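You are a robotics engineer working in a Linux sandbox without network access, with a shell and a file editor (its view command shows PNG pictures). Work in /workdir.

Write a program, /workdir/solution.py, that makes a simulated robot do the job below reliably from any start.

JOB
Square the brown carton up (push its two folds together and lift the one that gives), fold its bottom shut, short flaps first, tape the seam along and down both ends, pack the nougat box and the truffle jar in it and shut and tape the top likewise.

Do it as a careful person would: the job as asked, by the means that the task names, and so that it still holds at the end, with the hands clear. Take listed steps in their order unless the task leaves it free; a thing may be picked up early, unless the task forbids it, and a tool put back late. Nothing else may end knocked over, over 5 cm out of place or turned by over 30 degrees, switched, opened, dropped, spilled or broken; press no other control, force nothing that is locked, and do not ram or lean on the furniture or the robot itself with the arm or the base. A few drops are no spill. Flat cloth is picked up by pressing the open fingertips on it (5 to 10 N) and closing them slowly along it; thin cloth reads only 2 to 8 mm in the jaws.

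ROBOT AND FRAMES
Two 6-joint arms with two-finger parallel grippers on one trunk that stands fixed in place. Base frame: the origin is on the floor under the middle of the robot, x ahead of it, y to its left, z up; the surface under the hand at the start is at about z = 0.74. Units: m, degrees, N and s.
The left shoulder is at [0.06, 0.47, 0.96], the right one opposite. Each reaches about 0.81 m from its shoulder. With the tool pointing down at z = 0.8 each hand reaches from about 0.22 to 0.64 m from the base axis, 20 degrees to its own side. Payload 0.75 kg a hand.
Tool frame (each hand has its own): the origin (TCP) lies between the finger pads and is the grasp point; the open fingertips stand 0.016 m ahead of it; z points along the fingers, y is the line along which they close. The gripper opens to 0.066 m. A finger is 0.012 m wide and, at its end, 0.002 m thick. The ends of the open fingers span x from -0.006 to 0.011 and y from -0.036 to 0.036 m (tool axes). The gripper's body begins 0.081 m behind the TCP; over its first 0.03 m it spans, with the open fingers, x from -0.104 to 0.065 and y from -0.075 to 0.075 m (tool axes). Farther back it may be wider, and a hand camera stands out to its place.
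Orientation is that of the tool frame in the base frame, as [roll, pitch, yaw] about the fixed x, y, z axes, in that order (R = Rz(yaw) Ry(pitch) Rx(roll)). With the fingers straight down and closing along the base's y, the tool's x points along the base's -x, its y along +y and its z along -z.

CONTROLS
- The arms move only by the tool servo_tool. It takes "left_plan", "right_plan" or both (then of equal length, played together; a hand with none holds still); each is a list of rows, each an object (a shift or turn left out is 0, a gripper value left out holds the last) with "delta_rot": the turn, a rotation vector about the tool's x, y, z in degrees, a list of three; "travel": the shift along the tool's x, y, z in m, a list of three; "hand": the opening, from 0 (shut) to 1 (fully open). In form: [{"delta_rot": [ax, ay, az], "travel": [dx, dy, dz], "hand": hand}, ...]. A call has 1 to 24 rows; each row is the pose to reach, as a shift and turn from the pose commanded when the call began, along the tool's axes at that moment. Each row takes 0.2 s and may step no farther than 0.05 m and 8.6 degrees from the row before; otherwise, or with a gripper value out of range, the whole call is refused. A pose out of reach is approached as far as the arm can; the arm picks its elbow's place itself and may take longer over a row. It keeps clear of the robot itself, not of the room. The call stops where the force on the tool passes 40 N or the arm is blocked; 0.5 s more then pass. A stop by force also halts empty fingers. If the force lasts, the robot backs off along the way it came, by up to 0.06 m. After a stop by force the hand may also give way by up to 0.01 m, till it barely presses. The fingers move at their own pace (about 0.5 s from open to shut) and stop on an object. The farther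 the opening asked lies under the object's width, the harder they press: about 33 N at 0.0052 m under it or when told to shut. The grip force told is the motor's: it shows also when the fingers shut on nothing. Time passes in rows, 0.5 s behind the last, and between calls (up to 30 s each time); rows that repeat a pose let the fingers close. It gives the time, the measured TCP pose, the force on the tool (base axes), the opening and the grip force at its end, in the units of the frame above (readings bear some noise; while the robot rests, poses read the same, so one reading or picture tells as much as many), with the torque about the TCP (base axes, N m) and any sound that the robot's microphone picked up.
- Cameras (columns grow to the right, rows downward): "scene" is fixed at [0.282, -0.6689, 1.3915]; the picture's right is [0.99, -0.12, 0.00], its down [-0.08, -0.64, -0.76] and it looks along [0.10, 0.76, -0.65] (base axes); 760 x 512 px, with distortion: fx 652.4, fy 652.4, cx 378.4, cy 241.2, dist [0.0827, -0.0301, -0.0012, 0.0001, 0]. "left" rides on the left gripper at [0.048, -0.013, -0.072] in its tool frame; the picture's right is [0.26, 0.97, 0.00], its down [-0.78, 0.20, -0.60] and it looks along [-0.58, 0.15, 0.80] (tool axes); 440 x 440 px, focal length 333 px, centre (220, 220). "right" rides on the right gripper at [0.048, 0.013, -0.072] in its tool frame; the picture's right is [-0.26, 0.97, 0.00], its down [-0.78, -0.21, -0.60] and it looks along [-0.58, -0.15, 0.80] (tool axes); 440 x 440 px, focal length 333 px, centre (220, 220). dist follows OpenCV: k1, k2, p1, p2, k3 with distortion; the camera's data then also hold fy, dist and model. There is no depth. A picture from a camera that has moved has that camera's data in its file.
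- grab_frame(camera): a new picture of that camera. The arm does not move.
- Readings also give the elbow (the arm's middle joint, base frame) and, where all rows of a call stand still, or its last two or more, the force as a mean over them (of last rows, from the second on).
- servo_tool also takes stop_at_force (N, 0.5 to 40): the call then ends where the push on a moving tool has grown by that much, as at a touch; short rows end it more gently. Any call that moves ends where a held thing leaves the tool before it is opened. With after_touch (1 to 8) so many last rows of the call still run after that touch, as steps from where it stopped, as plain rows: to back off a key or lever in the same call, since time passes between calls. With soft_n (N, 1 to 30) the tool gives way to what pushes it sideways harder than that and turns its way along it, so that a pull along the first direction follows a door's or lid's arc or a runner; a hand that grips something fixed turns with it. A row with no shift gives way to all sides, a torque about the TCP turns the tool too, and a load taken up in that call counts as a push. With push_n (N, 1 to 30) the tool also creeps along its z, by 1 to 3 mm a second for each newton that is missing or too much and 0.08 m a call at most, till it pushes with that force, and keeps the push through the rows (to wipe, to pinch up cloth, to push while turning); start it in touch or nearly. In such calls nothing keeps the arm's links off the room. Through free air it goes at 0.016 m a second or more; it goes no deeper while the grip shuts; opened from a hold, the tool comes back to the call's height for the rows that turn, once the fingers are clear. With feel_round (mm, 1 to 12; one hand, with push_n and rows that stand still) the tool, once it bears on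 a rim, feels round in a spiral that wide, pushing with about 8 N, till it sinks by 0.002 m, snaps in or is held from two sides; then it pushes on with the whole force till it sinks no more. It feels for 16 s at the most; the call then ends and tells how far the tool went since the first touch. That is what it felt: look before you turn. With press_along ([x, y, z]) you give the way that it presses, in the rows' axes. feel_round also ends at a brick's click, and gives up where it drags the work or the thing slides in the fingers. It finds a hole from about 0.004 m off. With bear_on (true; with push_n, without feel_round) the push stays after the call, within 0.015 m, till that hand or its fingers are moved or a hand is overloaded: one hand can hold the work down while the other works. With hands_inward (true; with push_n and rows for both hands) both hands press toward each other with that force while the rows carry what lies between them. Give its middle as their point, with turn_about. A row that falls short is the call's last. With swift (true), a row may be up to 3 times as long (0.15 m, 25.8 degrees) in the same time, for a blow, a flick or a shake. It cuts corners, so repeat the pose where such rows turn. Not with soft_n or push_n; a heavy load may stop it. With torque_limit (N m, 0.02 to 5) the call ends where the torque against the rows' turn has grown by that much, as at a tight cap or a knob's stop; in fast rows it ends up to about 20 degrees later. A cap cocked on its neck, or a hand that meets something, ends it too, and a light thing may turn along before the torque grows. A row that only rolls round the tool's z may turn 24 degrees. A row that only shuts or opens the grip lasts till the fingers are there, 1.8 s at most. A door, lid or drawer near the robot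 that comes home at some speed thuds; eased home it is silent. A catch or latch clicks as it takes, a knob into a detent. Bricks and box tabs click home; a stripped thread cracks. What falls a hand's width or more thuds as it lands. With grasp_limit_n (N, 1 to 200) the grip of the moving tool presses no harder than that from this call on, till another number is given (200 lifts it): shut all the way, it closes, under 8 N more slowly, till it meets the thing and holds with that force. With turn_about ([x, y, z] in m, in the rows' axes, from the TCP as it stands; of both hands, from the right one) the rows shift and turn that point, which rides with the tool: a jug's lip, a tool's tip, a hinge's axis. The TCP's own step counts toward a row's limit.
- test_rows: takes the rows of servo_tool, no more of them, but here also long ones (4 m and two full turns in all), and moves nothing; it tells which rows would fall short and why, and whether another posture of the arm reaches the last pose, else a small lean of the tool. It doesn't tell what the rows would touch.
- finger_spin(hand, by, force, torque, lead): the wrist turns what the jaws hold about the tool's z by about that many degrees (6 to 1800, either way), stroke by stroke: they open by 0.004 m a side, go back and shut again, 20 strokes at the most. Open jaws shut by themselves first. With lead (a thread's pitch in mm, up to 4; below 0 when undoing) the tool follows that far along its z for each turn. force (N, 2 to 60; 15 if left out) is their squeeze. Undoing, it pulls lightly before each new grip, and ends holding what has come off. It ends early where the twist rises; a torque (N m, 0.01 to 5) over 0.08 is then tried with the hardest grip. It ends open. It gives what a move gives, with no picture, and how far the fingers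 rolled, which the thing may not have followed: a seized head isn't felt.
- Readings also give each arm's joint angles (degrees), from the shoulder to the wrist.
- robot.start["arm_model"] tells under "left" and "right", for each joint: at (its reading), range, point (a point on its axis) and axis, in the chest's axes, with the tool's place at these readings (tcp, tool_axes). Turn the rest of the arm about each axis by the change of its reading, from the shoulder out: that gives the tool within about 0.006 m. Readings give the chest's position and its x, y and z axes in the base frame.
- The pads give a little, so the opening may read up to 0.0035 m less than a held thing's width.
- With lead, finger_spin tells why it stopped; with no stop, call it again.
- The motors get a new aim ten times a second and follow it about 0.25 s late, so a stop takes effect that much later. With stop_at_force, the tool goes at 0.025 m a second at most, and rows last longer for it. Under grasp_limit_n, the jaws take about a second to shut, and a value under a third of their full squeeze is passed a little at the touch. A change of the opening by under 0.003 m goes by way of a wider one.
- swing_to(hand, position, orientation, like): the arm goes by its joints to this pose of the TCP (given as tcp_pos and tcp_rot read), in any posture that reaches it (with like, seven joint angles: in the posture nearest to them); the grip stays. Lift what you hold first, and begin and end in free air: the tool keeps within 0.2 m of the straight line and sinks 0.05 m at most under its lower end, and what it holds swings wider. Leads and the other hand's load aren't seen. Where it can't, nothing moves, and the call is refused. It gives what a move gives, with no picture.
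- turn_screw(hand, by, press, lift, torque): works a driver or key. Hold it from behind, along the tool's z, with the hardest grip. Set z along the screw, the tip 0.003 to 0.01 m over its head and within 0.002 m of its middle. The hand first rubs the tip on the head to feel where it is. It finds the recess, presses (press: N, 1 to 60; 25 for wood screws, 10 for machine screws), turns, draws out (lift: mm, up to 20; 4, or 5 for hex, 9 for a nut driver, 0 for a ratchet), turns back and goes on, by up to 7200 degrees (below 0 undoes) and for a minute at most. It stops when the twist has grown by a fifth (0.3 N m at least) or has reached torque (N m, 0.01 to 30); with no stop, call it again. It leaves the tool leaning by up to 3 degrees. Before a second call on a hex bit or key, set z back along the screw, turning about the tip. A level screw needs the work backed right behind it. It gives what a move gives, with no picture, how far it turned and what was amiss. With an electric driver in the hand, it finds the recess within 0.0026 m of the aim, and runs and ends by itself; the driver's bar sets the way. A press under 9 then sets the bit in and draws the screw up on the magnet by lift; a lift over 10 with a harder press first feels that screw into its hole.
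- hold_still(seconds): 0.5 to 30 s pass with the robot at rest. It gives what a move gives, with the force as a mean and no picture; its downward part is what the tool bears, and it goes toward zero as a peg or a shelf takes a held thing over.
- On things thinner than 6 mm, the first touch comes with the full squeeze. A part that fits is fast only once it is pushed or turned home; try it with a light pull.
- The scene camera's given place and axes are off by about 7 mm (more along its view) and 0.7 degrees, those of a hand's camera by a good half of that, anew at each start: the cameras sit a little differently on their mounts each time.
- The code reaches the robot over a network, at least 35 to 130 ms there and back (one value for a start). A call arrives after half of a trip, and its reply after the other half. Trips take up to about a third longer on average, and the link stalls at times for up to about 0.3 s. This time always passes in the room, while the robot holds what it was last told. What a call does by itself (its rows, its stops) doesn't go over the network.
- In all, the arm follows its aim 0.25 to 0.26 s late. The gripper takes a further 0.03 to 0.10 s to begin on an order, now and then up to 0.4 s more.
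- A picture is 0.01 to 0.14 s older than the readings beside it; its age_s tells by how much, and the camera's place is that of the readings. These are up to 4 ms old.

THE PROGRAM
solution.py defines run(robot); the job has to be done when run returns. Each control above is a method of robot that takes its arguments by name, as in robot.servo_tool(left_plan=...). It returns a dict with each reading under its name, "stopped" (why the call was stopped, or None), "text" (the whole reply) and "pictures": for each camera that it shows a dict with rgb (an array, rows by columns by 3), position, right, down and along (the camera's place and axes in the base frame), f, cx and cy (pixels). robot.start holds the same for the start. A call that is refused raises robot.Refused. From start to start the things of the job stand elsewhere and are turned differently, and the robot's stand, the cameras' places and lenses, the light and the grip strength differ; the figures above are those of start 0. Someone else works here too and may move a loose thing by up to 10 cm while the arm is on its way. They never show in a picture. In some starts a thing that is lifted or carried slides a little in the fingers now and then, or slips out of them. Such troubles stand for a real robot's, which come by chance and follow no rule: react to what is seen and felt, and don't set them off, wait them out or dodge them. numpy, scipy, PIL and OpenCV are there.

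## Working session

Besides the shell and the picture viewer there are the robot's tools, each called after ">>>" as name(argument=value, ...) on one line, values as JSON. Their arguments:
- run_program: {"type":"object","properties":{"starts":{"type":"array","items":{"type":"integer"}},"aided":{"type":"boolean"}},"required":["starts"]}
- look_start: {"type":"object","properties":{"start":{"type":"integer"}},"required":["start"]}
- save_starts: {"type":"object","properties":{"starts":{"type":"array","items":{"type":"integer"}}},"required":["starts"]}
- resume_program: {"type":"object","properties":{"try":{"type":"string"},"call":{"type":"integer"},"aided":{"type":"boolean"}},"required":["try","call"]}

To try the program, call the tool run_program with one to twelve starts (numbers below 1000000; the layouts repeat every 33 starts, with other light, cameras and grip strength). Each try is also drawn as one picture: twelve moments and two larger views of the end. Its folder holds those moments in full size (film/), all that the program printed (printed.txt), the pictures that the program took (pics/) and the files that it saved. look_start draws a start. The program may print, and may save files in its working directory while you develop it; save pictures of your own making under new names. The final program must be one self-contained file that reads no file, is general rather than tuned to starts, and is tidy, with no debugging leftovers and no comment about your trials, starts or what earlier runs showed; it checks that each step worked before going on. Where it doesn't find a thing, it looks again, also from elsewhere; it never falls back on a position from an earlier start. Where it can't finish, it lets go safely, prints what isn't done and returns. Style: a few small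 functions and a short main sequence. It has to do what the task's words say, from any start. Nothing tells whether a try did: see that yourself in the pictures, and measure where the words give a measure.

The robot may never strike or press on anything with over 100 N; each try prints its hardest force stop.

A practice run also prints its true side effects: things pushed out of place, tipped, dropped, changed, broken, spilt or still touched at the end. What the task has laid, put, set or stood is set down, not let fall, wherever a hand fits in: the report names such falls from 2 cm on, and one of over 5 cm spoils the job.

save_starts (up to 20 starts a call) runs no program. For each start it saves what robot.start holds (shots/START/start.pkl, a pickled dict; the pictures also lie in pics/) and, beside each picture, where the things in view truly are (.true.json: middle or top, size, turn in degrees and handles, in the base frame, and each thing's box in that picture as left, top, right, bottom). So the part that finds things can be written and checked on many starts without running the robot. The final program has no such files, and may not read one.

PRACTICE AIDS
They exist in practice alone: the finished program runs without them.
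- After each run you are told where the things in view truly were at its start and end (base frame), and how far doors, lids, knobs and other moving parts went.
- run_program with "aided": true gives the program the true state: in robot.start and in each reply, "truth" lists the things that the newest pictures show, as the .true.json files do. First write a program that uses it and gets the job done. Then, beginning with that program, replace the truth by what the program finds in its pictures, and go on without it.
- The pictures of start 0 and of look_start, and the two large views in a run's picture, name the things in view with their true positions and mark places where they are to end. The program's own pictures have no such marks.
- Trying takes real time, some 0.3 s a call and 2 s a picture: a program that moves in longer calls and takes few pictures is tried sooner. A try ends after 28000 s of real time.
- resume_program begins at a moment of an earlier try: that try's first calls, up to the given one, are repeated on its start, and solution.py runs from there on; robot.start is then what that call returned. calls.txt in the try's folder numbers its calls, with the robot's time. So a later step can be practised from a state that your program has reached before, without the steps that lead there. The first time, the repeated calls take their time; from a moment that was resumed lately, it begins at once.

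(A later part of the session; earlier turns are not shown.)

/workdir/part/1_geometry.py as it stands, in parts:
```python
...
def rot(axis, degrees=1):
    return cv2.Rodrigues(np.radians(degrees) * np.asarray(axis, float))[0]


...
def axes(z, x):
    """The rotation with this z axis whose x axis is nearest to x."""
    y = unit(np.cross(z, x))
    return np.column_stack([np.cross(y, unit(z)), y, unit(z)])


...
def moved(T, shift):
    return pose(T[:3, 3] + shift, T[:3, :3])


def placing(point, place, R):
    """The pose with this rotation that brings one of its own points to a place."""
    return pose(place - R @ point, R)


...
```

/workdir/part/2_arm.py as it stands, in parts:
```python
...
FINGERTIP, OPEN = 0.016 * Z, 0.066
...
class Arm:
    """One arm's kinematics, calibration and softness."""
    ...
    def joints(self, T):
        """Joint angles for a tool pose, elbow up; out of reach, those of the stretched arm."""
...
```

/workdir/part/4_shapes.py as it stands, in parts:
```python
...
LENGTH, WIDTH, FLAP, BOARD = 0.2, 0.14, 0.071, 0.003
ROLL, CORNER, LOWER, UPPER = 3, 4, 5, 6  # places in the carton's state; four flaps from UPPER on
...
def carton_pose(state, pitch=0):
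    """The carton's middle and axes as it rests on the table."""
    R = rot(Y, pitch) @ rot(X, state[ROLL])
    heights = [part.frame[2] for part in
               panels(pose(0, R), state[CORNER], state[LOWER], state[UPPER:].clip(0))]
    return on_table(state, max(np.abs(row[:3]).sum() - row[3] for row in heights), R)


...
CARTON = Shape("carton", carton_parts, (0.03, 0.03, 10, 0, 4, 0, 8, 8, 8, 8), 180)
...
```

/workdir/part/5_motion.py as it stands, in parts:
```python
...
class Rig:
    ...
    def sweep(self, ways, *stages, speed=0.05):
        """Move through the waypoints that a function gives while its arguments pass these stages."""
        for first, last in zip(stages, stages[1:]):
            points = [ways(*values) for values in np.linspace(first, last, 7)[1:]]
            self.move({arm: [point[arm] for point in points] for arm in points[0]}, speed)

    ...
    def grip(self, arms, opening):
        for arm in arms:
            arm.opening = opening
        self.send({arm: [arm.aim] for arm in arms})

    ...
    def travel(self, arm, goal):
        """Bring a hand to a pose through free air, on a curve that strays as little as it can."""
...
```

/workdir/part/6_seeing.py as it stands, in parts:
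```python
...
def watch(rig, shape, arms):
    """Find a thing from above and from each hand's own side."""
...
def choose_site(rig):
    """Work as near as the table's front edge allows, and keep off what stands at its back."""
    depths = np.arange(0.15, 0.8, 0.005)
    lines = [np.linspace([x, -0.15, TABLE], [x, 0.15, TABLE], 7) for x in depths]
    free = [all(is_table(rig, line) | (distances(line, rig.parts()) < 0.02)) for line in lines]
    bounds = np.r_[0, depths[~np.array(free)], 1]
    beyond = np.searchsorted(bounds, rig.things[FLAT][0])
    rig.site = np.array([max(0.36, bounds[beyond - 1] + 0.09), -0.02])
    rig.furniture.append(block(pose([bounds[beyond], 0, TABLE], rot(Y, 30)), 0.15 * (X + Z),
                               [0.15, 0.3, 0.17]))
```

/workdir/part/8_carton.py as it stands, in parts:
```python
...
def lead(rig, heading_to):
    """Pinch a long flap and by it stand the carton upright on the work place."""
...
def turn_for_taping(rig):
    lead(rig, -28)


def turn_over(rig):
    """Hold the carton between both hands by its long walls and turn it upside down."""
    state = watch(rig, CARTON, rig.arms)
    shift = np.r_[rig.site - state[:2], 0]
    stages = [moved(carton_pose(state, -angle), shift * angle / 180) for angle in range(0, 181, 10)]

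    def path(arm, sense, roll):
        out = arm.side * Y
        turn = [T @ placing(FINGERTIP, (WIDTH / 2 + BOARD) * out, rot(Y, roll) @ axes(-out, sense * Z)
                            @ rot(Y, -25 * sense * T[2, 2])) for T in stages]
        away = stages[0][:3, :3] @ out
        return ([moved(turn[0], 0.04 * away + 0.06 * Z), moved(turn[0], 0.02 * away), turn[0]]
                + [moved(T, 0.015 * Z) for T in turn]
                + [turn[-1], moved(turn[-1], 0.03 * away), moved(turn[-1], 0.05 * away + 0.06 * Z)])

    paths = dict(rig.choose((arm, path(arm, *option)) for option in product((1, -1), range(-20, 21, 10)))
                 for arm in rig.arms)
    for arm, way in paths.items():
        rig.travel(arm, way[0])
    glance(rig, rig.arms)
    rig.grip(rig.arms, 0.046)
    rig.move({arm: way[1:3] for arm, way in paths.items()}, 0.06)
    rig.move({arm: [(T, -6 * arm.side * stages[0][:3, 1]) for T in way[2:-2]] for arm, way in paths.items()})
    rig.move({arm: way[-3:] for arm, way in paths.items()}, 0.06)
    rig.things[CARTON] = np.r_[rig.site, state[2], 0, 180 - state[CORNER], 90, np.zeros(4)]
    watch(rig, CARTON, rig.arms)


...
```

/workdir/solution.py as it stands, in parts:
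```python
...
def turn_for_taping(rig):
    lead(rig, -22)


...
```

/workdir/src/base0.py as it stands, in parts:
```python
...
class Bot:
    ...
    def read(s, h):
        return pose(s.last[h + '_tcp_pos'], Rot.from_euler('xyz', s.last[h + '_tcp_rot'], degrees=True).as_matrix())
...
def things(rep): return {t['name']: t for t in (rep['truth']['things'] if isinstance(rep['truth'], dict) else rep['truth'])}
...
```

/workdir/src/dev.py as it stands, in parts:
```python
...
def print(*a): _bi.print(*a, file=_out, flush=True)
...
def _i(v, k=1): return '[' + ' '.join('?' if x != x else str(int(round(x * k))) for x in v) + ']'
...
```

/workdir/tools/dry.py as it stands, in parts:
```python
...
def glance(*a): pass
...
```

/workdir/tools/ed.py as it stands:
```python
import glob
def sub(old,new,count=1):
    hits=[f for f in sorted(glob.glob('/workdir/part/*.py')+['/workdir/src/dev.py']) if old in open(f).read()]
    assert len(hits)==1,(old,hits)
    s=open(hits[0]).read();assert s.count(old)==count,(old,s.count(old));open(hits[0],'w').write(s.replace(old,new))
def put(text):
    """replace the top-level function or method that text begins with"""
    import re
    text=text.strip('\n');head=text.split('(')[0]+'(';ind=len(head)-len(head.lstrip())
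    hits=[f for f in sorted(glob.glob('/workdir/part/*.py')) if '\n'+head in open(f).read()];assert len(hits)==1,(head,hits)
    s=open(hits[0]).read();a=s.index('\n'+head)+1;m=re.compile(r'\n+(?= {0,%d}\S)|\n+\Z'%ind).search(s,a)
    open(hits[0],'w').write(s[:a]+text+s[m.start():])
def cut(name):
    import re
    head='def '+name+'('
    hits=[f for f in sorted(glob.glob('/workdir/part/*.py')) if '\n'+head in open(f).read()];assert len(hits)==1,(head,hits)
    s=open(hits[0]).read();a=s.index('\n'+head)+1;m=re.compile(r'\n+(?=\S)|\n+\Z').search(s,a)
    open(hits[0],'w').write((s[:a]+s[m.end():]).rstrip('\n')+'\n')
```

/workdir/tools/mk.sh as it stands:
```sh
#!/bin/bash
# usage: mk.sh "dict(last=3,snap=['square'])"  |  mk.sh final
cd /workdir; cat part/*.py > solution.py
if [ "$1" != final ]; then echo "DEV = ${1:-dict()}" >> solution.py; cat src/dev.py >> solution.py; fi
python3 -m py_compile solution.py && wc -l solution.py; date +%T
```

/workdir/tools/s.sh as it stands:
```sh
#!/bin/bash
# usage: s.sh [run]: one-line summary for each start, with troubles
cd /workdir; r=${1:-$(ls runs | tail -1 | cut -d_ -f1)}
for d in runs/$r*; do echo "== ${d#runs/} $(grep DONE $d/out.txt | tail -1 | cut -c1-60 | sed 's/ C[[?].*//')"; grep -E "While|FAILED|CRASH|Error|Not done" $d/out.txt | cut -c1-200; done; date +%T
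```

```bash
cd /workdir && python - <<'E'
exec(open('tools/ed.py').read())
sub("bounds[beyond - 1] + 0.09), -0.035])","bounds[beyond - 1] + 0.09), -0.02])")
sub("lead(rig, -22)","lead(rig, -28)")
E
export OMP_NUM_THREADS=1; (timeout 500 python tools/dry.py 26 19 > /tmp/d1 2>&1 &  timeout 500 python tools/dry.py 10 23 >/tmp/d2 2>&1; wait); cat /tmp/d1 /tmp/d2 | cut -c1-250; tools/mk.sh "dict(tries=3)"
```

```text
  TROUBLE turning the carton over the work is out of reach ['turn_over:1083', '<genexpr>:1083', 'choose:661']
26 [ 0.36 -0.02] t=483 stand_up>lead>travel r PLATE 1 mm; fold_long_flaps>check_flaps r 3 q4
19 [ 0.415 -0.02 ] t=961 stand_up>lead>travel r PLATE 2 mm; stand_up>lead r PLATE 2 mm; tape>draw_tape>roll r 4 q2; turn_over l 4 q1; turn_over r 3 q3
10 [ 0.405 -0.02 ] t=969 turn_over r 1 q3
  TROUBLE turning the carton over the work is out of reach ['turn_over:1083', '<genexpr>:1083', 'choose:661']
23 [ 0.395 -0.02 ] t=474 stand_up>lead>travel l PLATE 2 mm; stand_up>lead l PLATE 2 mm
1462 solution.py
16:01:46
```

```bash
cd /workdir && OMP_NUM_THREADS=1 python - <<'E'
exec(open('/workdir/tools/lib.py').read())
R=Arm('right',-1);L=Arm('left',1)
def ease(x,h,mid,h2,dx=0):
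    state=np.r_[x,-.02,h,0,90,0,[90]*4];o=[]
    stages=[carton_pose(np.r_[x+dx*a/180,-.02,np.interp(a,[0,60,120,180],[h,mid,mid,h2]),state[3:]],-a) for a in range(0,181,10)]
    def path(arm, sense, roll):
        out = arm.side * Y
        turn = [T @ placing(FINGERTIP, (WIDTH / 2 + BOARD) * out, rot(Y, roll) @ axes(-out, sense * Z) @ rot(Y, -25 * sense * T[2, 2])) for T in stages]
        away = stages[0][:3, :3] @ out;aw2=stages[-1][:3, :3] @ out
        return ([moved(turn[0], 0.04 * away + 0.06 * Z), moved(turn[0], 0.02 * away), turn[0]] + [moved(T, 0.015 * Z) for T in turn] + [turn[-1], moved(turn[-1], 0.03 * aw2), moved(turn[-1], 0.05 * aw2 + 0.06 * Z)])
    for arm in (L,R):
        e,s,r=max((arm.ease(path(arm,s,r)),s,r) for s,r in product((1,-1),(-20,0,20)));q=np.array([arm.joints(T) for T in path(arm,s,r)])
        o.append(f"{e:.0f} ({s},{r}) min{_i(q.min(0)[1:])} max{_i(q.max(0)[1:])}")
    print(x,h,mid,h2,*o)
for x in (.36,.415):
    for hs in ((-15,)*3,(-22,)*3,(-25,)*3,(-28,)*3,(-28,-15,-22),(-32,-15,-22)): ease(x,*hs)
E
```

```text
0.36 -15 -15 -15 20 (1,0) min[27 87 -110 56 -57] max[50 112 -76 84 141] 22 (1,20) min[9 123 104 42 -145] max[39 138 153 83 61]
0.36 -22 -22 -22 16 (1,0) min[32 75 -101 63 -60] max[54 103 -71 89 135] 6 (1,20) min[6 129 119 38 -151] max[39 142 169 85 55]
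0.36 -25 -25 -25 15 (1,-20) min[31 76 -102 62 -36] max[55 104 -74 89 160] -1 (1,20) min[4 131 126 37 -153] max[39 144 176 85 52]
0.36 -28 -28 -28 13 (1,-20) min[34 70 -99 65 -38] max[57 100 -72 91 158] -100 (1,20) min[3 133 -180 36 -154] max[39 145 180 86 48]
0.36 -28 -15 -22 20 (1,0) min[31 81 -110 62 -63] max[50 110 -67 84 135] 19 (1,20) min[3 125 117 37 -151] max[39 143 156 83 48]
0.36 -32 -15 -22 20 (1,0) min[32 73 -110 64 -64] max[50 110 -65 84 135] 15 (1,20) min[2 125 117 36 -151] max[39 144 160 83 41]
0.415 -15 -15 -15 15 (1,-20) min[31 76 -109 56 -37] max[55 103 -78 83 160] 29 (1,20) min[16 112 97 42 -136] max[41 129 144 79 67]
0.415 -22 -22 -22 10 (1,-20) min[37 62 -101 62 -41] max[60 94 -72 89 154] 16 (1,20) min[12 119 109 38 -143] max[40 132 159 79 62]
0.415 -25 -25 -25 7 (1,-20) min[39 55 -98 65 -43] max[63 90 -71 92 151] 9 (1,20) min[11 121 115 36 -146] max[40 134 166 79 59]
0.415 -28 -28 -28 3 (1,-20) min[42 47 -95 68 -45] max[67 86 -69 95 149] 2 (1,20) min[9 123 122 34 -148] max[40 136 173 80 56]
0.415 -28 -15 -22 15 (1,-20) min[37 74 -109 63 -45] max[55 99 -71 83 154] 29 (1,20) min[9 114 110 37 -143] max[41 134 146 79 56]
0.415 -32 -15 -22 15 (1,-20) min[38 66 -109 63 -47] max[55 99 -68 83 154] 27 (1,20) min[8 114 110 35 -143] max[41 136 148 79 50]
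```

```bash
cd /workdir && python - <<'E'
exec(open('tools/ed.py').read())
put('''
def turn_over(rig):
    """Hold the carton between both hands by its long walls and turn it upside down."""
    state = watch(rig, CARTON, rig.arms)

    def ways(share, rise, off, force):
        place = state[:2] + share * (rig.site - state[:2])
        turn = np.interp(share, [0, 0.3, 0.7, 1], [state[2], -15, -15, -22])
        T = moved(carton_pose(np.r_[place, turn, state[ROLL:]], -180 * share), rise * Z)
        result = {}
        for arm in rig.arms:
            out = arm.side * Y
            R = rot(out, -20) @ axes(-out, Z) @ rot(Y, -25 * T[2, 2])
            result[arm] = (T @ placing(FINGERTIP, (WIDTH / 2 + BOARD + off) * out, R),
                           T[:3, :3] @ out * -force)
        return result

    for arm, (T, _) in ways(0, 0.06, 0.04, 0).items():
        rig.travel(arm, T)
    glance(rig, rig.arms)
    rig.grip(rig.arms, 0.046)
    rig.sweep(ways, (0, 0.06, 0.04, 0), (0, 0, 0.02, 0), (0, 0, 0, 0), (0, 0, 0, 6), (0, 0.015, 0, 6))
    rig.sweep(ways, *[(share, 0.015, 0, 6) for share in np.linspace(0, 1, 4)], speed=0.1)
    rig.sweep(ways, (1, 0.015, 0, 6), (1, 0, 0, 6), (1, 0, 0, 0), (1, 0, 0.03, 0), (1, 0.06, 0.05, 0))
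    rig.things[CARTON] = np.r_[rig.site, -22, 0, 90, 90, np.zeros(4)]
    watch(rig, CARTON, rig.arms)
''')
E
export OMP_NUM_THREADS=1; (timeout 500 python tools/dry.py 26 19 > /tmp/d1 2>&1 &  timeout 500 python tools/dry.py 10 23 >/tmp/d2 2>&1; wait); cat /tmp/d1 /tmp/d2 | cut -c1-250; tools/mk.sh "dict(tries=3)"
```

```text
26 [ 0.36 -0.02] t=980 stand_up>lead>travel r PLATE 1 mm; fold_long_flaps>check_flaps r 3 q4; tape>draw_tape>roll r PLATE -1 mm
19 [ 0.415 -0.02 ] t=971 stand_up>lead>travel r PLATE 2 mm; stand_up>lead r PLATE 2 mm; tape>draw_tape>roll r 4 q2
10 [ 0.405 -0.02 ] t=977 
23 [ 0.395 -0.02 ] t=957 stand_up>lead>travel l PLATE 2 mm; stand_up>lead l PLATE 2 mm
1461 solution.py
16:04:10
```

>>> run_program(starts=[19,24,2,5,0,3], aided=true)

```text
start 19: the program ran to its end; ended at 1224 s after 574 calls; force stops 1, the hardest at 40 N; side effects: none; picture: runs/058_start19/film.png
truly, at the start (base frame, m): brown carton middle [0.478, 0.065, 0.742], turned -102.0 degrees; nougat box middle [0.469, 0.273, 0.757], turned -144.0 degrees; brown carton inside top [0.435, 0.074, 0.813], turned -102.0 degrees; truffle jar middle [0.458, -0.254, 0.776], turned 3.0 degrees; brown carton back bottom flap middle [0.365, -0.054, 0.751], turned to 0.0 degrees (shut 90.0, open 0.0); brown carton back wall middle [0.449, -0.072, 0.751], turned to 178.0 degrees (shut 90.0, open 0.0); brown carton front bottom flap middle [0.394, 0.083, 0.742], turned to 0.0 degrees (shut 90.0, open 0.0); brown carton back top flap middle [0.533, -0.09, 0.751], turned to 0.0 degrees (shut 90.0, open 0.0); brown carton left bottom flap middle [0.404, 0.112, 0.748], turned to 0.0 degrees (shut 90.0, open 0.0); brown carton left wall middle [0.485, 0.094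, 0.748], turned to 2.0 degrees (shut 90.0, open 0.0); brown carton front top flap middle [0.563, 0.047, 0.742], turned to 0.0 degrees (shut 90.0, open 0.0); brown carton left top flap middle [0.565, 0.077, 0.748], turned to 0.0 degrees (shut 90.0, open 0.0); red tape gun middle [0.532, -0.413, 0.769], turned 19.0 degrees; leaflet middle [0.761, -0.063, 0.873], turned -94.0 degrees
truly, at the end (base frame, m): brown carton middle [0.369, -0.099, 0.792], turned 164.0 degrees; nougat box middle [0.381, -0.051, 0.764], turned -19.0 degrees; brown carton inside top [0.39, -0.03, 0.748], turned 164.0 degrees; truffle jar middle [0.421, -0.565, 0.776], turned -167.0 degrees; brown carton front bottom flap middle [0.38, -0.065, 0.742], turned to 90.1 degrees (shut 90.0, open 0.0); brown carton back bottom flap middle [0.399, 0.005, 0.742], turned to 90.0 degrees (shut 90.0, open 0.0); brown carton back wall middle [0.409, 0.039, 0.792], turned to 90.6 degrees (shut 90.0, open 0.0); brown carton right bottom flap middle [0.326, -0.011, 0.746], turned to 89.8 degrees (shut 90.0, open 0.0); brown carton left bottom flap middle [0.453, -0.049, 0.746], turned to 89.8 degrees (shut 90.0, open 0.0); brown carton right wall middle [0.292, -0.001, 0.792], turned to 89.4 degrees (shut 90.0, open 0.0); brown carton left wall middle [0.487, -0.059, 0.792], turned to 89.4 degrees (shut 90.0, open 0.0); brown carton front top flap middle [0.36, -0.129, 0.859], turned to -62.6 degrees (shut 90.0, open 0.0); brown carton right top flap middle [0.291, -0.001, 0.875], turned to -0.0 degrees (shut 90.0, open 0.0); brown carton left top flap middle [0.487, -0.059, 0.875], turned to 0.0 degrees (shut 90.0, open 0.0); brown carton back top flap middle [0.418, 0.069, 0.86], turned to -61.5 degrees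 (shut 90.0, open 0.0); leaflet middle [0.761, -0.063, 0.873], turned -94.0 degrees
truly, parts that move: brown carton back bottom flap turns from 90 (shut) to 0 (open) degrees: 0 at the start, -13 to 90.4 on the way, 90 at the end; brown carton back wall turns from 90 (shut) to 0 (open) degrees: 178 at the start, 45 to 178 on the way, 90.6 at the end; brown carton front bottom flap turns from 90 (shut) to 0 (open) degrees: 0 at the start, -0.4 to 90.4 on the way, 90.1 at the end; brown carton back top flap turns from 90 (shut) to 0 (open) degrees: 0 at the start, -108.5 to 2.9 on the way, -61.5 at the end; brown carton left bottom flap turns from 90 (shut) to 0 (open) degrees: 0 at the start, 0 to 138.5 on the way, 89.8 at the end; brown carton left wall turns from 90 (shut) to 0 (open) degrees: 2 at the start, 2 to 135 on the way, 89.4 at the end; brown carton front top flap turns from 90 (shut) to 0 (open) degrees: 0 at the start, -109.9 to 4 on the way, -62.6 at the end; brown carton left top flap turns from 90 (shut) to 0 (open) degrees: 0 at the start, 0 to 0 on the way, 0 at the end

start 24: the program ran to its end; ended at 1394 s after 609 calls; force stops 1, the hardest at 40 N; side effects: none; picture: runs/058_start24/film.png
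truly, at the start (base frame, m): brown carton middle [0.361, 0.145, 0.742], turned -13.0 degrees; nougat box middle [0.394, 0.418, 0.757], turned -79.0 degrees; brown carton inside top [0.352, 0.102, 0.813], turned -13.0 degrees; truffle jar middle [0.371, -0.068, 0.776], turned -92.0 degrees; brown carton left bottom flap middle [0.314, 0.071, 0.748], turned to 0.0 degrees (shut 90.0, open 0.0); brown carton front bottom flap middle [0.343, 0.061, 0.742], turned to 0.0 degrees (shut 90.0, open 0.0); brown carton back bottom flap middle [0.479, 0.031, 0.751], turned to 0.0 degrees (shut 90.0, open 0.0); brown carton left wall middle [0.332, 0.152, 0.748], turned to 2.0 degrees (shut 90.0, open 0.0); brown carton left top flap middle [0.35, 0.232, 0.748], turned to 0.0 degrees (shut 90.0, open 0.0); brown carton back wall middle [0.498, 0.115, 0.751], turned to 178.0 degrees (shut 90.0, open 0.0); brown carton front top flap middle [0.38, 0.23, 0.742], turned to 0.0 degrees (shut 90.0, open 0.0); brown carton back top flap middle [0.517, 0.199, 0.751], turned to 0.0 degrees (shut 90.0, open 0.0); brown carton right top flap middle [0.545, 0.189, 0.744], turned to -0.0 degrees (shut 90.0, open 0.0); red tape gun middle [0.514, -0.241, 0.769], turned 20.0 degrees
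truly, at the end (base frame, m): brown carton middle [0.334, -0.099, 0.792], turned 160.0 degrees; nougat box middle [0.352, -0.052, 0.764], turned 157.0 degrees; brown carton inside top [0.359, -0.032, 0.748], turned 160.0 degrees; truffle jar middle [0.364, -0.45, 0.776], turned 98.0 degrees; brown carton front top flap middle [0.323, -0.129, 0.859], turned to -64.3 degrees (shut 90.0, open 0.0); brown carton right top flap middle [0.263, 0.003, 0.875], turned to -0.0 degrees (shut 90.0, open 0.0); brown carton back top flap middle [0.394, 0.065, 0.861], turned to -60.3 degrees (shut 90.0, open 0.0); brown carton back wall middle [0.383, 0.036, 0.792], turned to 90.2 degrees (shut 90.0, open 0.0); brown carton right wall middle [0.263, 0.004, 0.792], turned to 89.8 degrees (shut 90.0, open 0.0); brown carton left top flap middle [0.454, -0.066, 0.875], turned to 0.0 degrees (shut 90.0, open 0.0); brown carton right bottom flap middle [0.297, -0.009, 0.746], turned to 89.8 degrees (shut 90.0, open 0.0); brown carton left wall middle [0.454, -0.066, 0.792], turned to 89.8 degrees (shut 90.0, open 0.0); brown carton back bottom flap middle [0.371, 0.002, 0.742], turned to 90.0 degrees (shut 90.0, open 0.0); brown carton left bottom flap middle [0.421, -0.054, 0.746], turned to 89.8 degrees (shut 90.0, open 0.0); red tape gun middle [0.553, -0.24, 0.769], turned -12.0 degrees
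truly, parts that move: brown carton left bottom flap turns from 90 (shut) to 0 (open) degrees: 0 at the start, 0 to 138.4 on the way, 89.8 at the end; brown carton front bottom flap turns from 90 (shut) to 0 (open) degrees: 0 at the start, 0 to 90.4 on the way, 90.1 at the end; brown carton back bottom flap turns from 90 (shut) to 0 (open) degrees: 0 at the start, -12.1 to 90.4 on the way, 90 at the end; brown carton left wall turns from 90 (shut) to 0 (open) degrees: 2 at the start, 2 to 135 on the way, 89.8 at the end; brown carton left top flap turns from 90 (shut) to 0 (open) degrees: 0 at the start, 0 to 0 on the way, 0 at the end; brown carton back wall turns from 90 (shut) to 0 (open) degrees: 178 at the start, 45 to 178 on the way, 90.2 at the end; brown carton front top flap turns from 90 (shut) to 0 (open) degrees: 0 at the start, -112.7 to 2.8 on the way, -64.3 at the end; brown carton back top flap turns from 90 (shut) to 0 (open) degrees: 0 at the start, -106.9 to 2.1 on the way, -60.3 at the end

start 2: the program ran to its end; ended at 1095 s after 525 calls; force stops 0; side effects: order gun is still touched; picture: runs/058_start2/film.png
truly, at the start (base frame, m): brown carton middle [0.373, 0.005, 0.742], turned -12.0 degrees; nougat box middle [0.422, 0.269, 0.757], turned 134.0 degrees; brown carton inside top [0.364, -0.039, 0.813], turned -12.0 degrees; truffle jar middle [0.295, -0.324, 0.776], turned 114.0 degrees; brown carton front bottom flap middle [0.355, -0.08, 0.742], turned to 0.0 degrees (shut 90.0, open 0.0); brown carton left bottom flap middle [0.326, -0.069, 0.748], turned to 0.0 degrees (shut 90.0, open 0.0); brown carton back bottom flap middle [0.492, -0.109, 0.751], turned to 0.0 degrees (shut 90.0, open 0.0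); brown carton left wall middle [0.344, 0.011, 0.748], turned to 2.0 degrees (shut 90.0, open 0.0); brown carton back wall middle [0.51, -0.025, 0.751], turned to 178.0 degrees (shut 90.0, open 0.0); brown carton left top flap middle [0.361, 0.092, 0.748], turned to 0.0 degrees (shut 90.0, open 0.0); brown carton front top flap middle [0.392, 0.089, 0.742], turned to 0.0 degrees (shut 90.0, open 0.0); brown carton back top flap middle [0.528, 0.059, 0.751], turned to 0.0 degrees (shut 90.0, open 0.0); red tape gun middle [0.438, -0.462, 0.769], turned 6.0 degrees; leaflet middle [0.772, -0.094, 0.873], turned -87.0 degrees
truly, at the end (base frame, m): brown carton middle [0.325, -0.083, 0.861], turned -28.0 degrees; brown carton inside top [0.359, -0.02, 0.906], turned -28.0 degrees; brown carton back bottom flap middle [0.379, 0.01, 0.912], turned to 90.3 degrees (shut 90.0, open 0.0); brown carton back wall middle [0.396, 0.041, 0.861], turned to 91.7 degrees (shut 90.0, open 0.0); red tape gun middle [0.361, -0.025, 1.075], turned -22.0 degrees; brown carton left bottom flap middle [0.302, 0.01, 0.908], turned to 90.0 degrees (shut 90.0, open 0.0); brown carton right bottom flap middle [0.419, -0.051, 0.908], turned to 90.0 degrees (shut 90.0, open 0.0); brown carton front bottom flap middle [0.342, -0.052, 0.912], turned to 90.3 degrees (shut 90.0, open 0.0); brown carton left wall middle [0.271, 0.027, 0.861], turned to 88.3 degrees (shut 90.0, open 0.0); brown carton right wall middle [0.45, -0.069, 0.861], turned to 88.3 degrees (shut 90.0, open 0.0); brown carton right top flap middle [0.45, -0.069, 0.779], turned to -0.1 degrees (shut 90.0, open 0.0); brown carton front top flap middle [0.325, -0.082, 0.775], turned to 1.4 degrees (shut 90.0, open 0.0); leaflet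 middle [0.772, -0.094, 0.873], turned -87.0 degrees
truly, parts that move: brown carton front bottom flap turns from 90 (shut) to 0 (open) degrees: 0 at the start, -1.5 to 90.4 on the way, 90.3 at the end; brown carton left bottom flap turns from 90 (shut) to 0 (open) degrees: 0 at the start, 0 to 138.6 on the way, 90 at the end; brown carton back bottom flap turns from 90 (shut) to 0 (open) degrees: 0 at the start, -12.5 to 90.4 on the way, 90.3 at the end; brown carton left wall turns from 90 (shut) to 0 (open) degrees: 2 at the start, 2 to 135 on the way, 88.3 at the end; brown carton back wall turns from 90 (shut) to 0 (open) degrees: 178 at the start, 45 to 178 on the way, 91.7 at the end; brown carton left top flap turns from 90 (shut) to 0 (open) degrees: 0 at the start, 0 to 0 on the way, 0 at the end; brown carton front top flap turns from 90 (shut) to 0 (open) degrees: 0 at the start, -1.8 to 4.7 on the way, 1.4 at the end; brown carton back top flap turns from 90 (shut) to 0 (open) degrees: 0 at the start, -0.5 to 2.6 on the way, 0.7 at the end

start 5: the program ran to its end; ended at 930 s after 453 calls; force stops 0; side effects: order gun is still touched; picture: runs/058_start5/film.png
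truly, at the start (base frame, m): nougat box middle [0.52, 0.377, 0.757], turned -58.0 degrees; brown carton inside top [0.329, 0.021, 0.813], turned -56.0 degrees; truffle jar middle [0.31, -0.167, 0.776], turned -112.0 degrees; brown carton left top flap middle [0.417, 0.116, 0.748], turned to 0.0 degrees (shut 90.0, open 0.0); brown carton left wall middle [0.349, 0.07, 0.748], turned to 2.0 degrees (shut 90.0, open 0.0); brown carton front top flap middle [0.437, 0.093, 0.742], turned to 0.0 degrees (shut 90.0, open 0.0); brown carton left bottom flap middle [0.28, 0.025, 0.748], turned to 0.0 degrees (shut 90.0, open 0.0); brown carton front bottom flap middle [0.294, -0.003, 0.742], turned to 0.0 degrees (shut 90.0, open 0.0); brown carton back bottom flap middle [0.372, -0.119, 0.751], turned to 0.0 degrees (shut 90.0, open 0.0); brown carton right bottom flap middle [0.392, -0.142, 0.744], turned to -0.0 degrees (shut 90.0, open 0.0); brown carton back top flap middle [0.515, -0.023, 0.751], turned to 0.0 degrees (shut 90.0, open 0.0); brown carton back wall middle [0.444, -0.071, 0.751], turned to 178.0 degrees (shut 90.0, open 0.0); brown carton right wall middle [0.46, -0.096, 0.744], turned to 2.0 degrees (shut 90.0, open 0.0); brown carton right top flap middle [0.529, -0.05, 0.744], turned to -0.0 degrees (shut 90.0, open 0.0)
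truly, at the end (base frame, m): brown carton middle [0.333, -0.089, 0.861], turned -28.0 degrees; brown carton inside top [0.367, -0.026, 0.906], turned -28.0 degrees; brown carton back bottom flap middle [0.385, 0.006, 0.912], turned to 90.3 degrees (shut 90.0, open 0.0); brown carton back wall middle [0.402, 0.037, 0.861], turned to 90.2 degrees (shut 90.0, open 0.0); red tape gun middle [0.381, -0.037, 1.078], turned -29.0 degrees; brown carton left bottom flap middle [0.309, 0.005, 0.908], turned to 89.9 degrees (shut 90.0, open 0.0); brown carton right bottom flap middle [0.426, -0.057, 0.908], turned to 89.9 degrees (shut 90.0, open 0.0); brown carton front bottom flap middle [0.35, -0.058, 0.912], turned to 90.2 degrees (shut 90.0, open 0.0); brown carton left wall middle [0.278, 0.022, 0.861], turned to 89.8 degrees (shut 90.0, open 0.0); brown carton right wall middle [0.457, -0.074, 0.861], turned to 89.8 degrees (shut 90.0, open 0.0); brown carton left top flap middle [0.278, 0.022, 0.779], turned to 0.0 degrees (shut 90.0, open 0.0); brown carton right top flap middle [0.457, -0.074, 0.779], turned to -0.0 degrees (shut 90.0, open 0.0); brown carton front top flap middle [0.334, -0.088, 0.775], turned to 1.4 degrees (shut 90.0, open 0.0); leaflet middle [0.784, 0.066, 0.873], turned -91.0 degrees
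truly, parts that move: brown carton left top flap turns from 90 (shut) to 0 (open) degrees: 0 at the start, 0 to 0 on the way, 0 at the end; brown carton left wall turns from 90 (shut) to 0 (open) degrees: 2 at the start, 2 to 135 on the way, 89.8 at the end; brown carton front top flap turns from 90 (shut) to 0 (open) degrees: 0 at the start, -1.7 to 3.4 on the way, 1.4 at the end; brown carton left bottom flap turns from 90 (shut) to 0 (open) degrees: 0 at the start, 0 to 138.8 on the way, 89.9 at the end; brown carton front bottom flap turns from 90 (shut) to 0 (open) degrees: 0 at the start, -1.5 to 90.3 on the way, 90.2 at the end; brown carton back bottom flap turns from 90 (shut) to 0 (open) degrees: 0 at the start, -12.6 to 90.4 on the way, 90.3 at the end; brown carton right bottom flap turns from 90 (shut) to 0 (open) degrees: -0 at the start, -0 to 138.3 on the way, 89.9 at the end; brown carton back top flap turns from 90 (shut) to 0 (open) degrees: 0 at the start, -0.3 to 2.5 on the way, 0.3 at the end

start 0: the program ran to its end; ended at 920 s after 434 calls; force stops 1, the hardest at 40 N; side effects: order gun is still touched; picture: runs/058_start0/film.png
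truly, at the start (base frame, m): brown carton middle [0.35, 0.048, 0.742], turned -84.0 degrees; nougat box middle [0.363, 0.304, 0.757], turned 71.0 degrees; brown carton inside top [0.306, 0.043, 0.813], turned -84.0 degrees; truffle jar middle [0.445, -0.289, 0.776], turned -171.0 degrees; brown carton back wall middle [0.365, -0.091, 0.751], turned to 178.0 degrees (shut 90.0, open 0.0); brown carton back bottom flap middle [0.279, -0.101, 0.751], turned to 0.0 degrees (shut 90.0, open 0.0); brown carton right wall middle [0.368, -0.122, 0.744], turned to 2.0 degrees (shut 90.0, open 0.0); brown carton right bottom flap middle [0.286, -0.13, 0.744], turned to -0.0 degrees (shut 90.0, open 0.0); brown carton back top flap middle [0.451, -0.082, 0.751], turned to 0.0 degrees (shut 90.0, open 0.0); brown carton right top flap middle [0.45, -0.113, 0.744], turned to -0.0 degrees (shut 90.0, open 0.0); brown carton front bottom flap middle [0.264, 0.038, 0.742], turned to 0.0 degrees (shut 90.0, open 0.0); brown carton left wall middle [0.347, 0.078, 0.748], turned to 2.0 degrees (shut 90.0, open 0.0); brown carton left top flap middle [0.429, 0.086, 0.748], turned to 0.0 degrees (shut 90.0, open 0.0); brown carton left bottom flap middle [0.265, 0.069, 0.748], turned to 0.0 degrees (shut 90.0, open 0.0); brown carton front top flap middle [0.436, 0.057, 0.742], turned to 0.0 degrees (shut 90.0, open 0.0); leaflet middle [0.649, 0.077, 0.873], turned -79.0 degrees
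truly, at the end (base frame, m): brown carton middle [0.329, -0.082, 0.861], turned -29.0 degrees; nougat box middle [0.356, 0.388, 0.757], turned -1.0 degrees; brown carton inside top [0.364, -0.019, 0.906], turned -29.0 degrees; red tape gun middle [0.45, -0.476, 0.77], turned -22.0 degrees; brown carton front top flap middle [0.33, -0.082, 0.775], turned to 1.4 degrees (shut 90.0, open 0.0); brown carton right top flap middle [0.455, -0.07, 0.779], turned to -0.0 degrees (shut 90.0, open 0.0); brown carton right wall middle [0.455, -0.069, 0.861], turned to 88.2 degrees (shut 90.0, open 0.0); brown carton right bottom flap middle [0.424, -0.051, 0.908], turned to 90.0 degrees (shut 90.0, open 0.0)
truly, parts that move: brown carton back wall turns from 90 (shut) to 0 (open) degrees: 178 at the start, 45 to 178 on the way, 91.8 at the end; brown carton back bottom flap turns from 90 (shut) to 0 (open) degrees: 0 at the start, -12.3 to 90.4 on the way, 90.3 at the end; brown carton right wall turns from 90 (shut) to 0 (open) degrees: 2 at the start, 2 to 135 on the way, 88.2 at the end; brown carton right bottom flap turns from 90 (shut) to 0 (open) degrees: -0 at the start, -0.2 to 138.4 on the way, 90 at the end; brown carton back top flap turns from 90 (shut) to 0 (open) degrees: 0 at the start, -0.2 to 3.1 on the way, 1 at the end; brown carton right top flap turns from 90 (shut) to 0 (open) degrees: -0 at the start, -0 to -0 on the way, -0 at the end; brown carton front bottom flap turns from 90 (shut) to 0 (open) degrees: 0 at the start, -1.5 to 90.4 on the way, 90.3 at the end; brown carton left wall turns from 90 (shut) to 0 (open) degrees: 2 at the start, 2 to 135 on the way, 88.2 at the end

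start 3: the program ran to its end; ended at 1267 s after 556 calls; force stops 0; side effects: none; picture: runs/058_start3/film.png
truly, at the start (base frame, m): nougat box middle [0.391, 0.363, 0.757], turned -78.0 degrees; brown carton inside top [0.26, 0.151, 0.813], turned -73.0 degrees; truffle jar middle [0.403, -0.203, 0.776], turned 168.0 degrees; brown carton back wall middle [0.345, 0.03, 0.751], turned to 178.0 degrees (shut 90.0, open 0.0); brown carton back bottom flap middle [0.262, 0.005, 0.751], turned to 0.0 degrees (shut 90.0, open 0.0); brown carton back top flap middle [0.427, 0.056, 0.751], turned to 0.0 degrees (shut 90.0, open 0.0); brown carton front top flap middle [0.385, 0.19, 0.742], turned to 0.0 degrees (shut 90.0, open 0.0); brown carton left wall middle [0.294, 0.193, 0.748], turned to 2.0 degrees (shut 90.0, open 0.0); brown carton left bottom flap middle [0.215, 0.168, 0.748], turned to 0.0 degrees (shut 90.0, open 0.0); brown carton left top flap middle [0.373, 0.217, 0.748], turned to 0.0 degrees (shut 90.0, open 0.0); leaflet middle [0.691, 0.002, 0.873], turned -77.0 degrees; red tape gun middle [0.5, -0.335, 0.769], turned 0.0 degrees; white wine bottle middle [0.787, 0.52, 0.89], turned -99.0 degrees
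truly, at the end (base frame, m): brown carton middle [0.331, -0.082, 0.861], turned -28.0 degrees; nougat box middle [0.388, 0.421, 0.757], turned -180.0 degrees; brown carton inside top [0.364, -0.019, 0.906], turned -28.0 degrees; truffle jar middle [0.331, -0.51, 0.776], turned -2.0 degrees; brown carton front bottom flap middle [0.347, -0.051, 0.912], turned to 90.3 degrees (shut 90.0, open 0.0); brown carton right bottom flap middle [0.423, -0.05, 0.908], turned to 90.0 degrees (shut 90.0, open 0.0); brown carton left bottom flap middle [0.306, 0.012, 0.908], turned to 90.0 degrees (shut 90.0, open 0.0); brown carton back bottom flap middle [0.382, 0.013, 0.912], turned to 90.3 degrees (shut 90.0, open 0.0); brown carton right wall middle [0.455, -0.067, 0.861], turned to 89.5 degrees (shut 90.0, open 0.0); brown carton left wall middle [0.275, 0.029, 0.861], turned to 89.5 degrees (shut 90.0, open 0.0); brown carton front top flap middle [0.331, -0.083, 0.775], turned to -0.6 degrees (shut 90.0, open 0.0); brown carton back wall middle [0.399, 0.044, 0.861], turned to 90.5 degrees (shut 90.0, open 0.0); brown carton right top flap middle [0.455, -0.067, 0.779], turned to -0.0 degrees (shut 90.0, open 0.0); brown carton left top flap middle [0.275, 0.029, 0.779], turned to 0.0 degrees (shut 90.0, open 0.0); brown carton back top flap middle [0.399, 0.043, 0.775], turned to 1.9 degrees (shut 90.0, open 0.0)
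truly, parts that move: brown carton back wall turns from 90 (shut) to 0 (open) degrees: 178 at the start, 45 to 178 on the way, 90.5 at the end; brown carton back bottom flap turns from 90 (shut) to 0 (open) degrees: 0 at the start, -12.4 to 90.4 on the way, 90.3 at the end; brown carton back top flap turns from 90 (shut) to 0 (open) degrees: 0 at the start, -0.2 to 3.1 on the way, 1.9 at the end; brown carton front top flap turns from 90 (shut) to 0 (open) degrees: 0 at the start, -1.7 to 3 on the way, -0.6 at the end; brown carton left wall turns from 90 (shut) to 0 (open) degrees: 2 at the start, 2 to 135 on the way, 89.5 at the end; brown carton left bottom flap turns from 90 (shut) to 0 (open) degrees: 0 at the start, 0 to 138.6 on the way, 90 at the end; brown carton left top flap turns from 90 (shut) to 0 (open) degrees: 0 at the start, 0 to 0 on the way, 0 at the end; brown carton front bottom flap turns from 90 (shut) to 0 (open) degrees: 0 at the start, -0.8 to 90.4 on the way, 90.3 at the end
```

```bash
cd /workdir && tools/s.sh
```

```text
== 058_start0 DONE 9 folding the long bottom flaps call=348 t=727
While moving the truffle jar aside: the truffle jar is no longer where it was.
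While taping the bottom: the tape gun is no longer where it was.
While taping the bottom: a move fell short.
While taping the bottom: stopped in row 5 (right hand): the force on the tool passed its limit at 40 N (the readings are from after the stop); the commanded pose is now the measured one.
FAILED taping the bottom
== 058_start19 DONE 12 spreading the long flaps call=471 t=1015
While packing the nougat box: the nougat box is no longer where it was.
While packing the nougat box: the nougat box is not to be seen as it should be.
While packing the nougat box: stopped in row 6 (right hand): the force on the tool passed its limit at 40 N (the readings are from after the stop); the commanded pose is now the measured one.
FAILED packing the nougat box
== 058_start2 DONE 9 folding the long bottom flaps call=351 t=712
While taping the bottom: a move fell short.
While taping the bottom: a move fell short.
While taping the bottom: a move fell short.
FAILED taping the bottom
== 058_start24 DONE 12 spreading the long flaps call=485 t=1102
While packing the nougat box: the nougat box is not to be seen as it should be.
While packing the nougat box: stopped in row 6 (right hand): the force on the tool passed its limit at 40 N (the readings are from after the stop); the commanded pose is now the measured one.
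While packing the nougat box: the nougat box is not to be seen as it should be.
FAILED packing the nougat box
== 058_start3 DONE 9 folding the long bottom flaps call=333 t=698
While taping the bottom: the tape does not go down an end.
While taping the bottom: the tape does not go down an end.
While taping the bottom: the tape does not go down an end.
FAILED taping the bottom
== 058_start5 DONE 9 folding the long bottom flaps call=336 t=684
While taping the bottom: a move fell short.
While taping the bottom: a move fell short.
While taping the bottom: a move fell short.
FAILED taping the bottom
16:24:58
```

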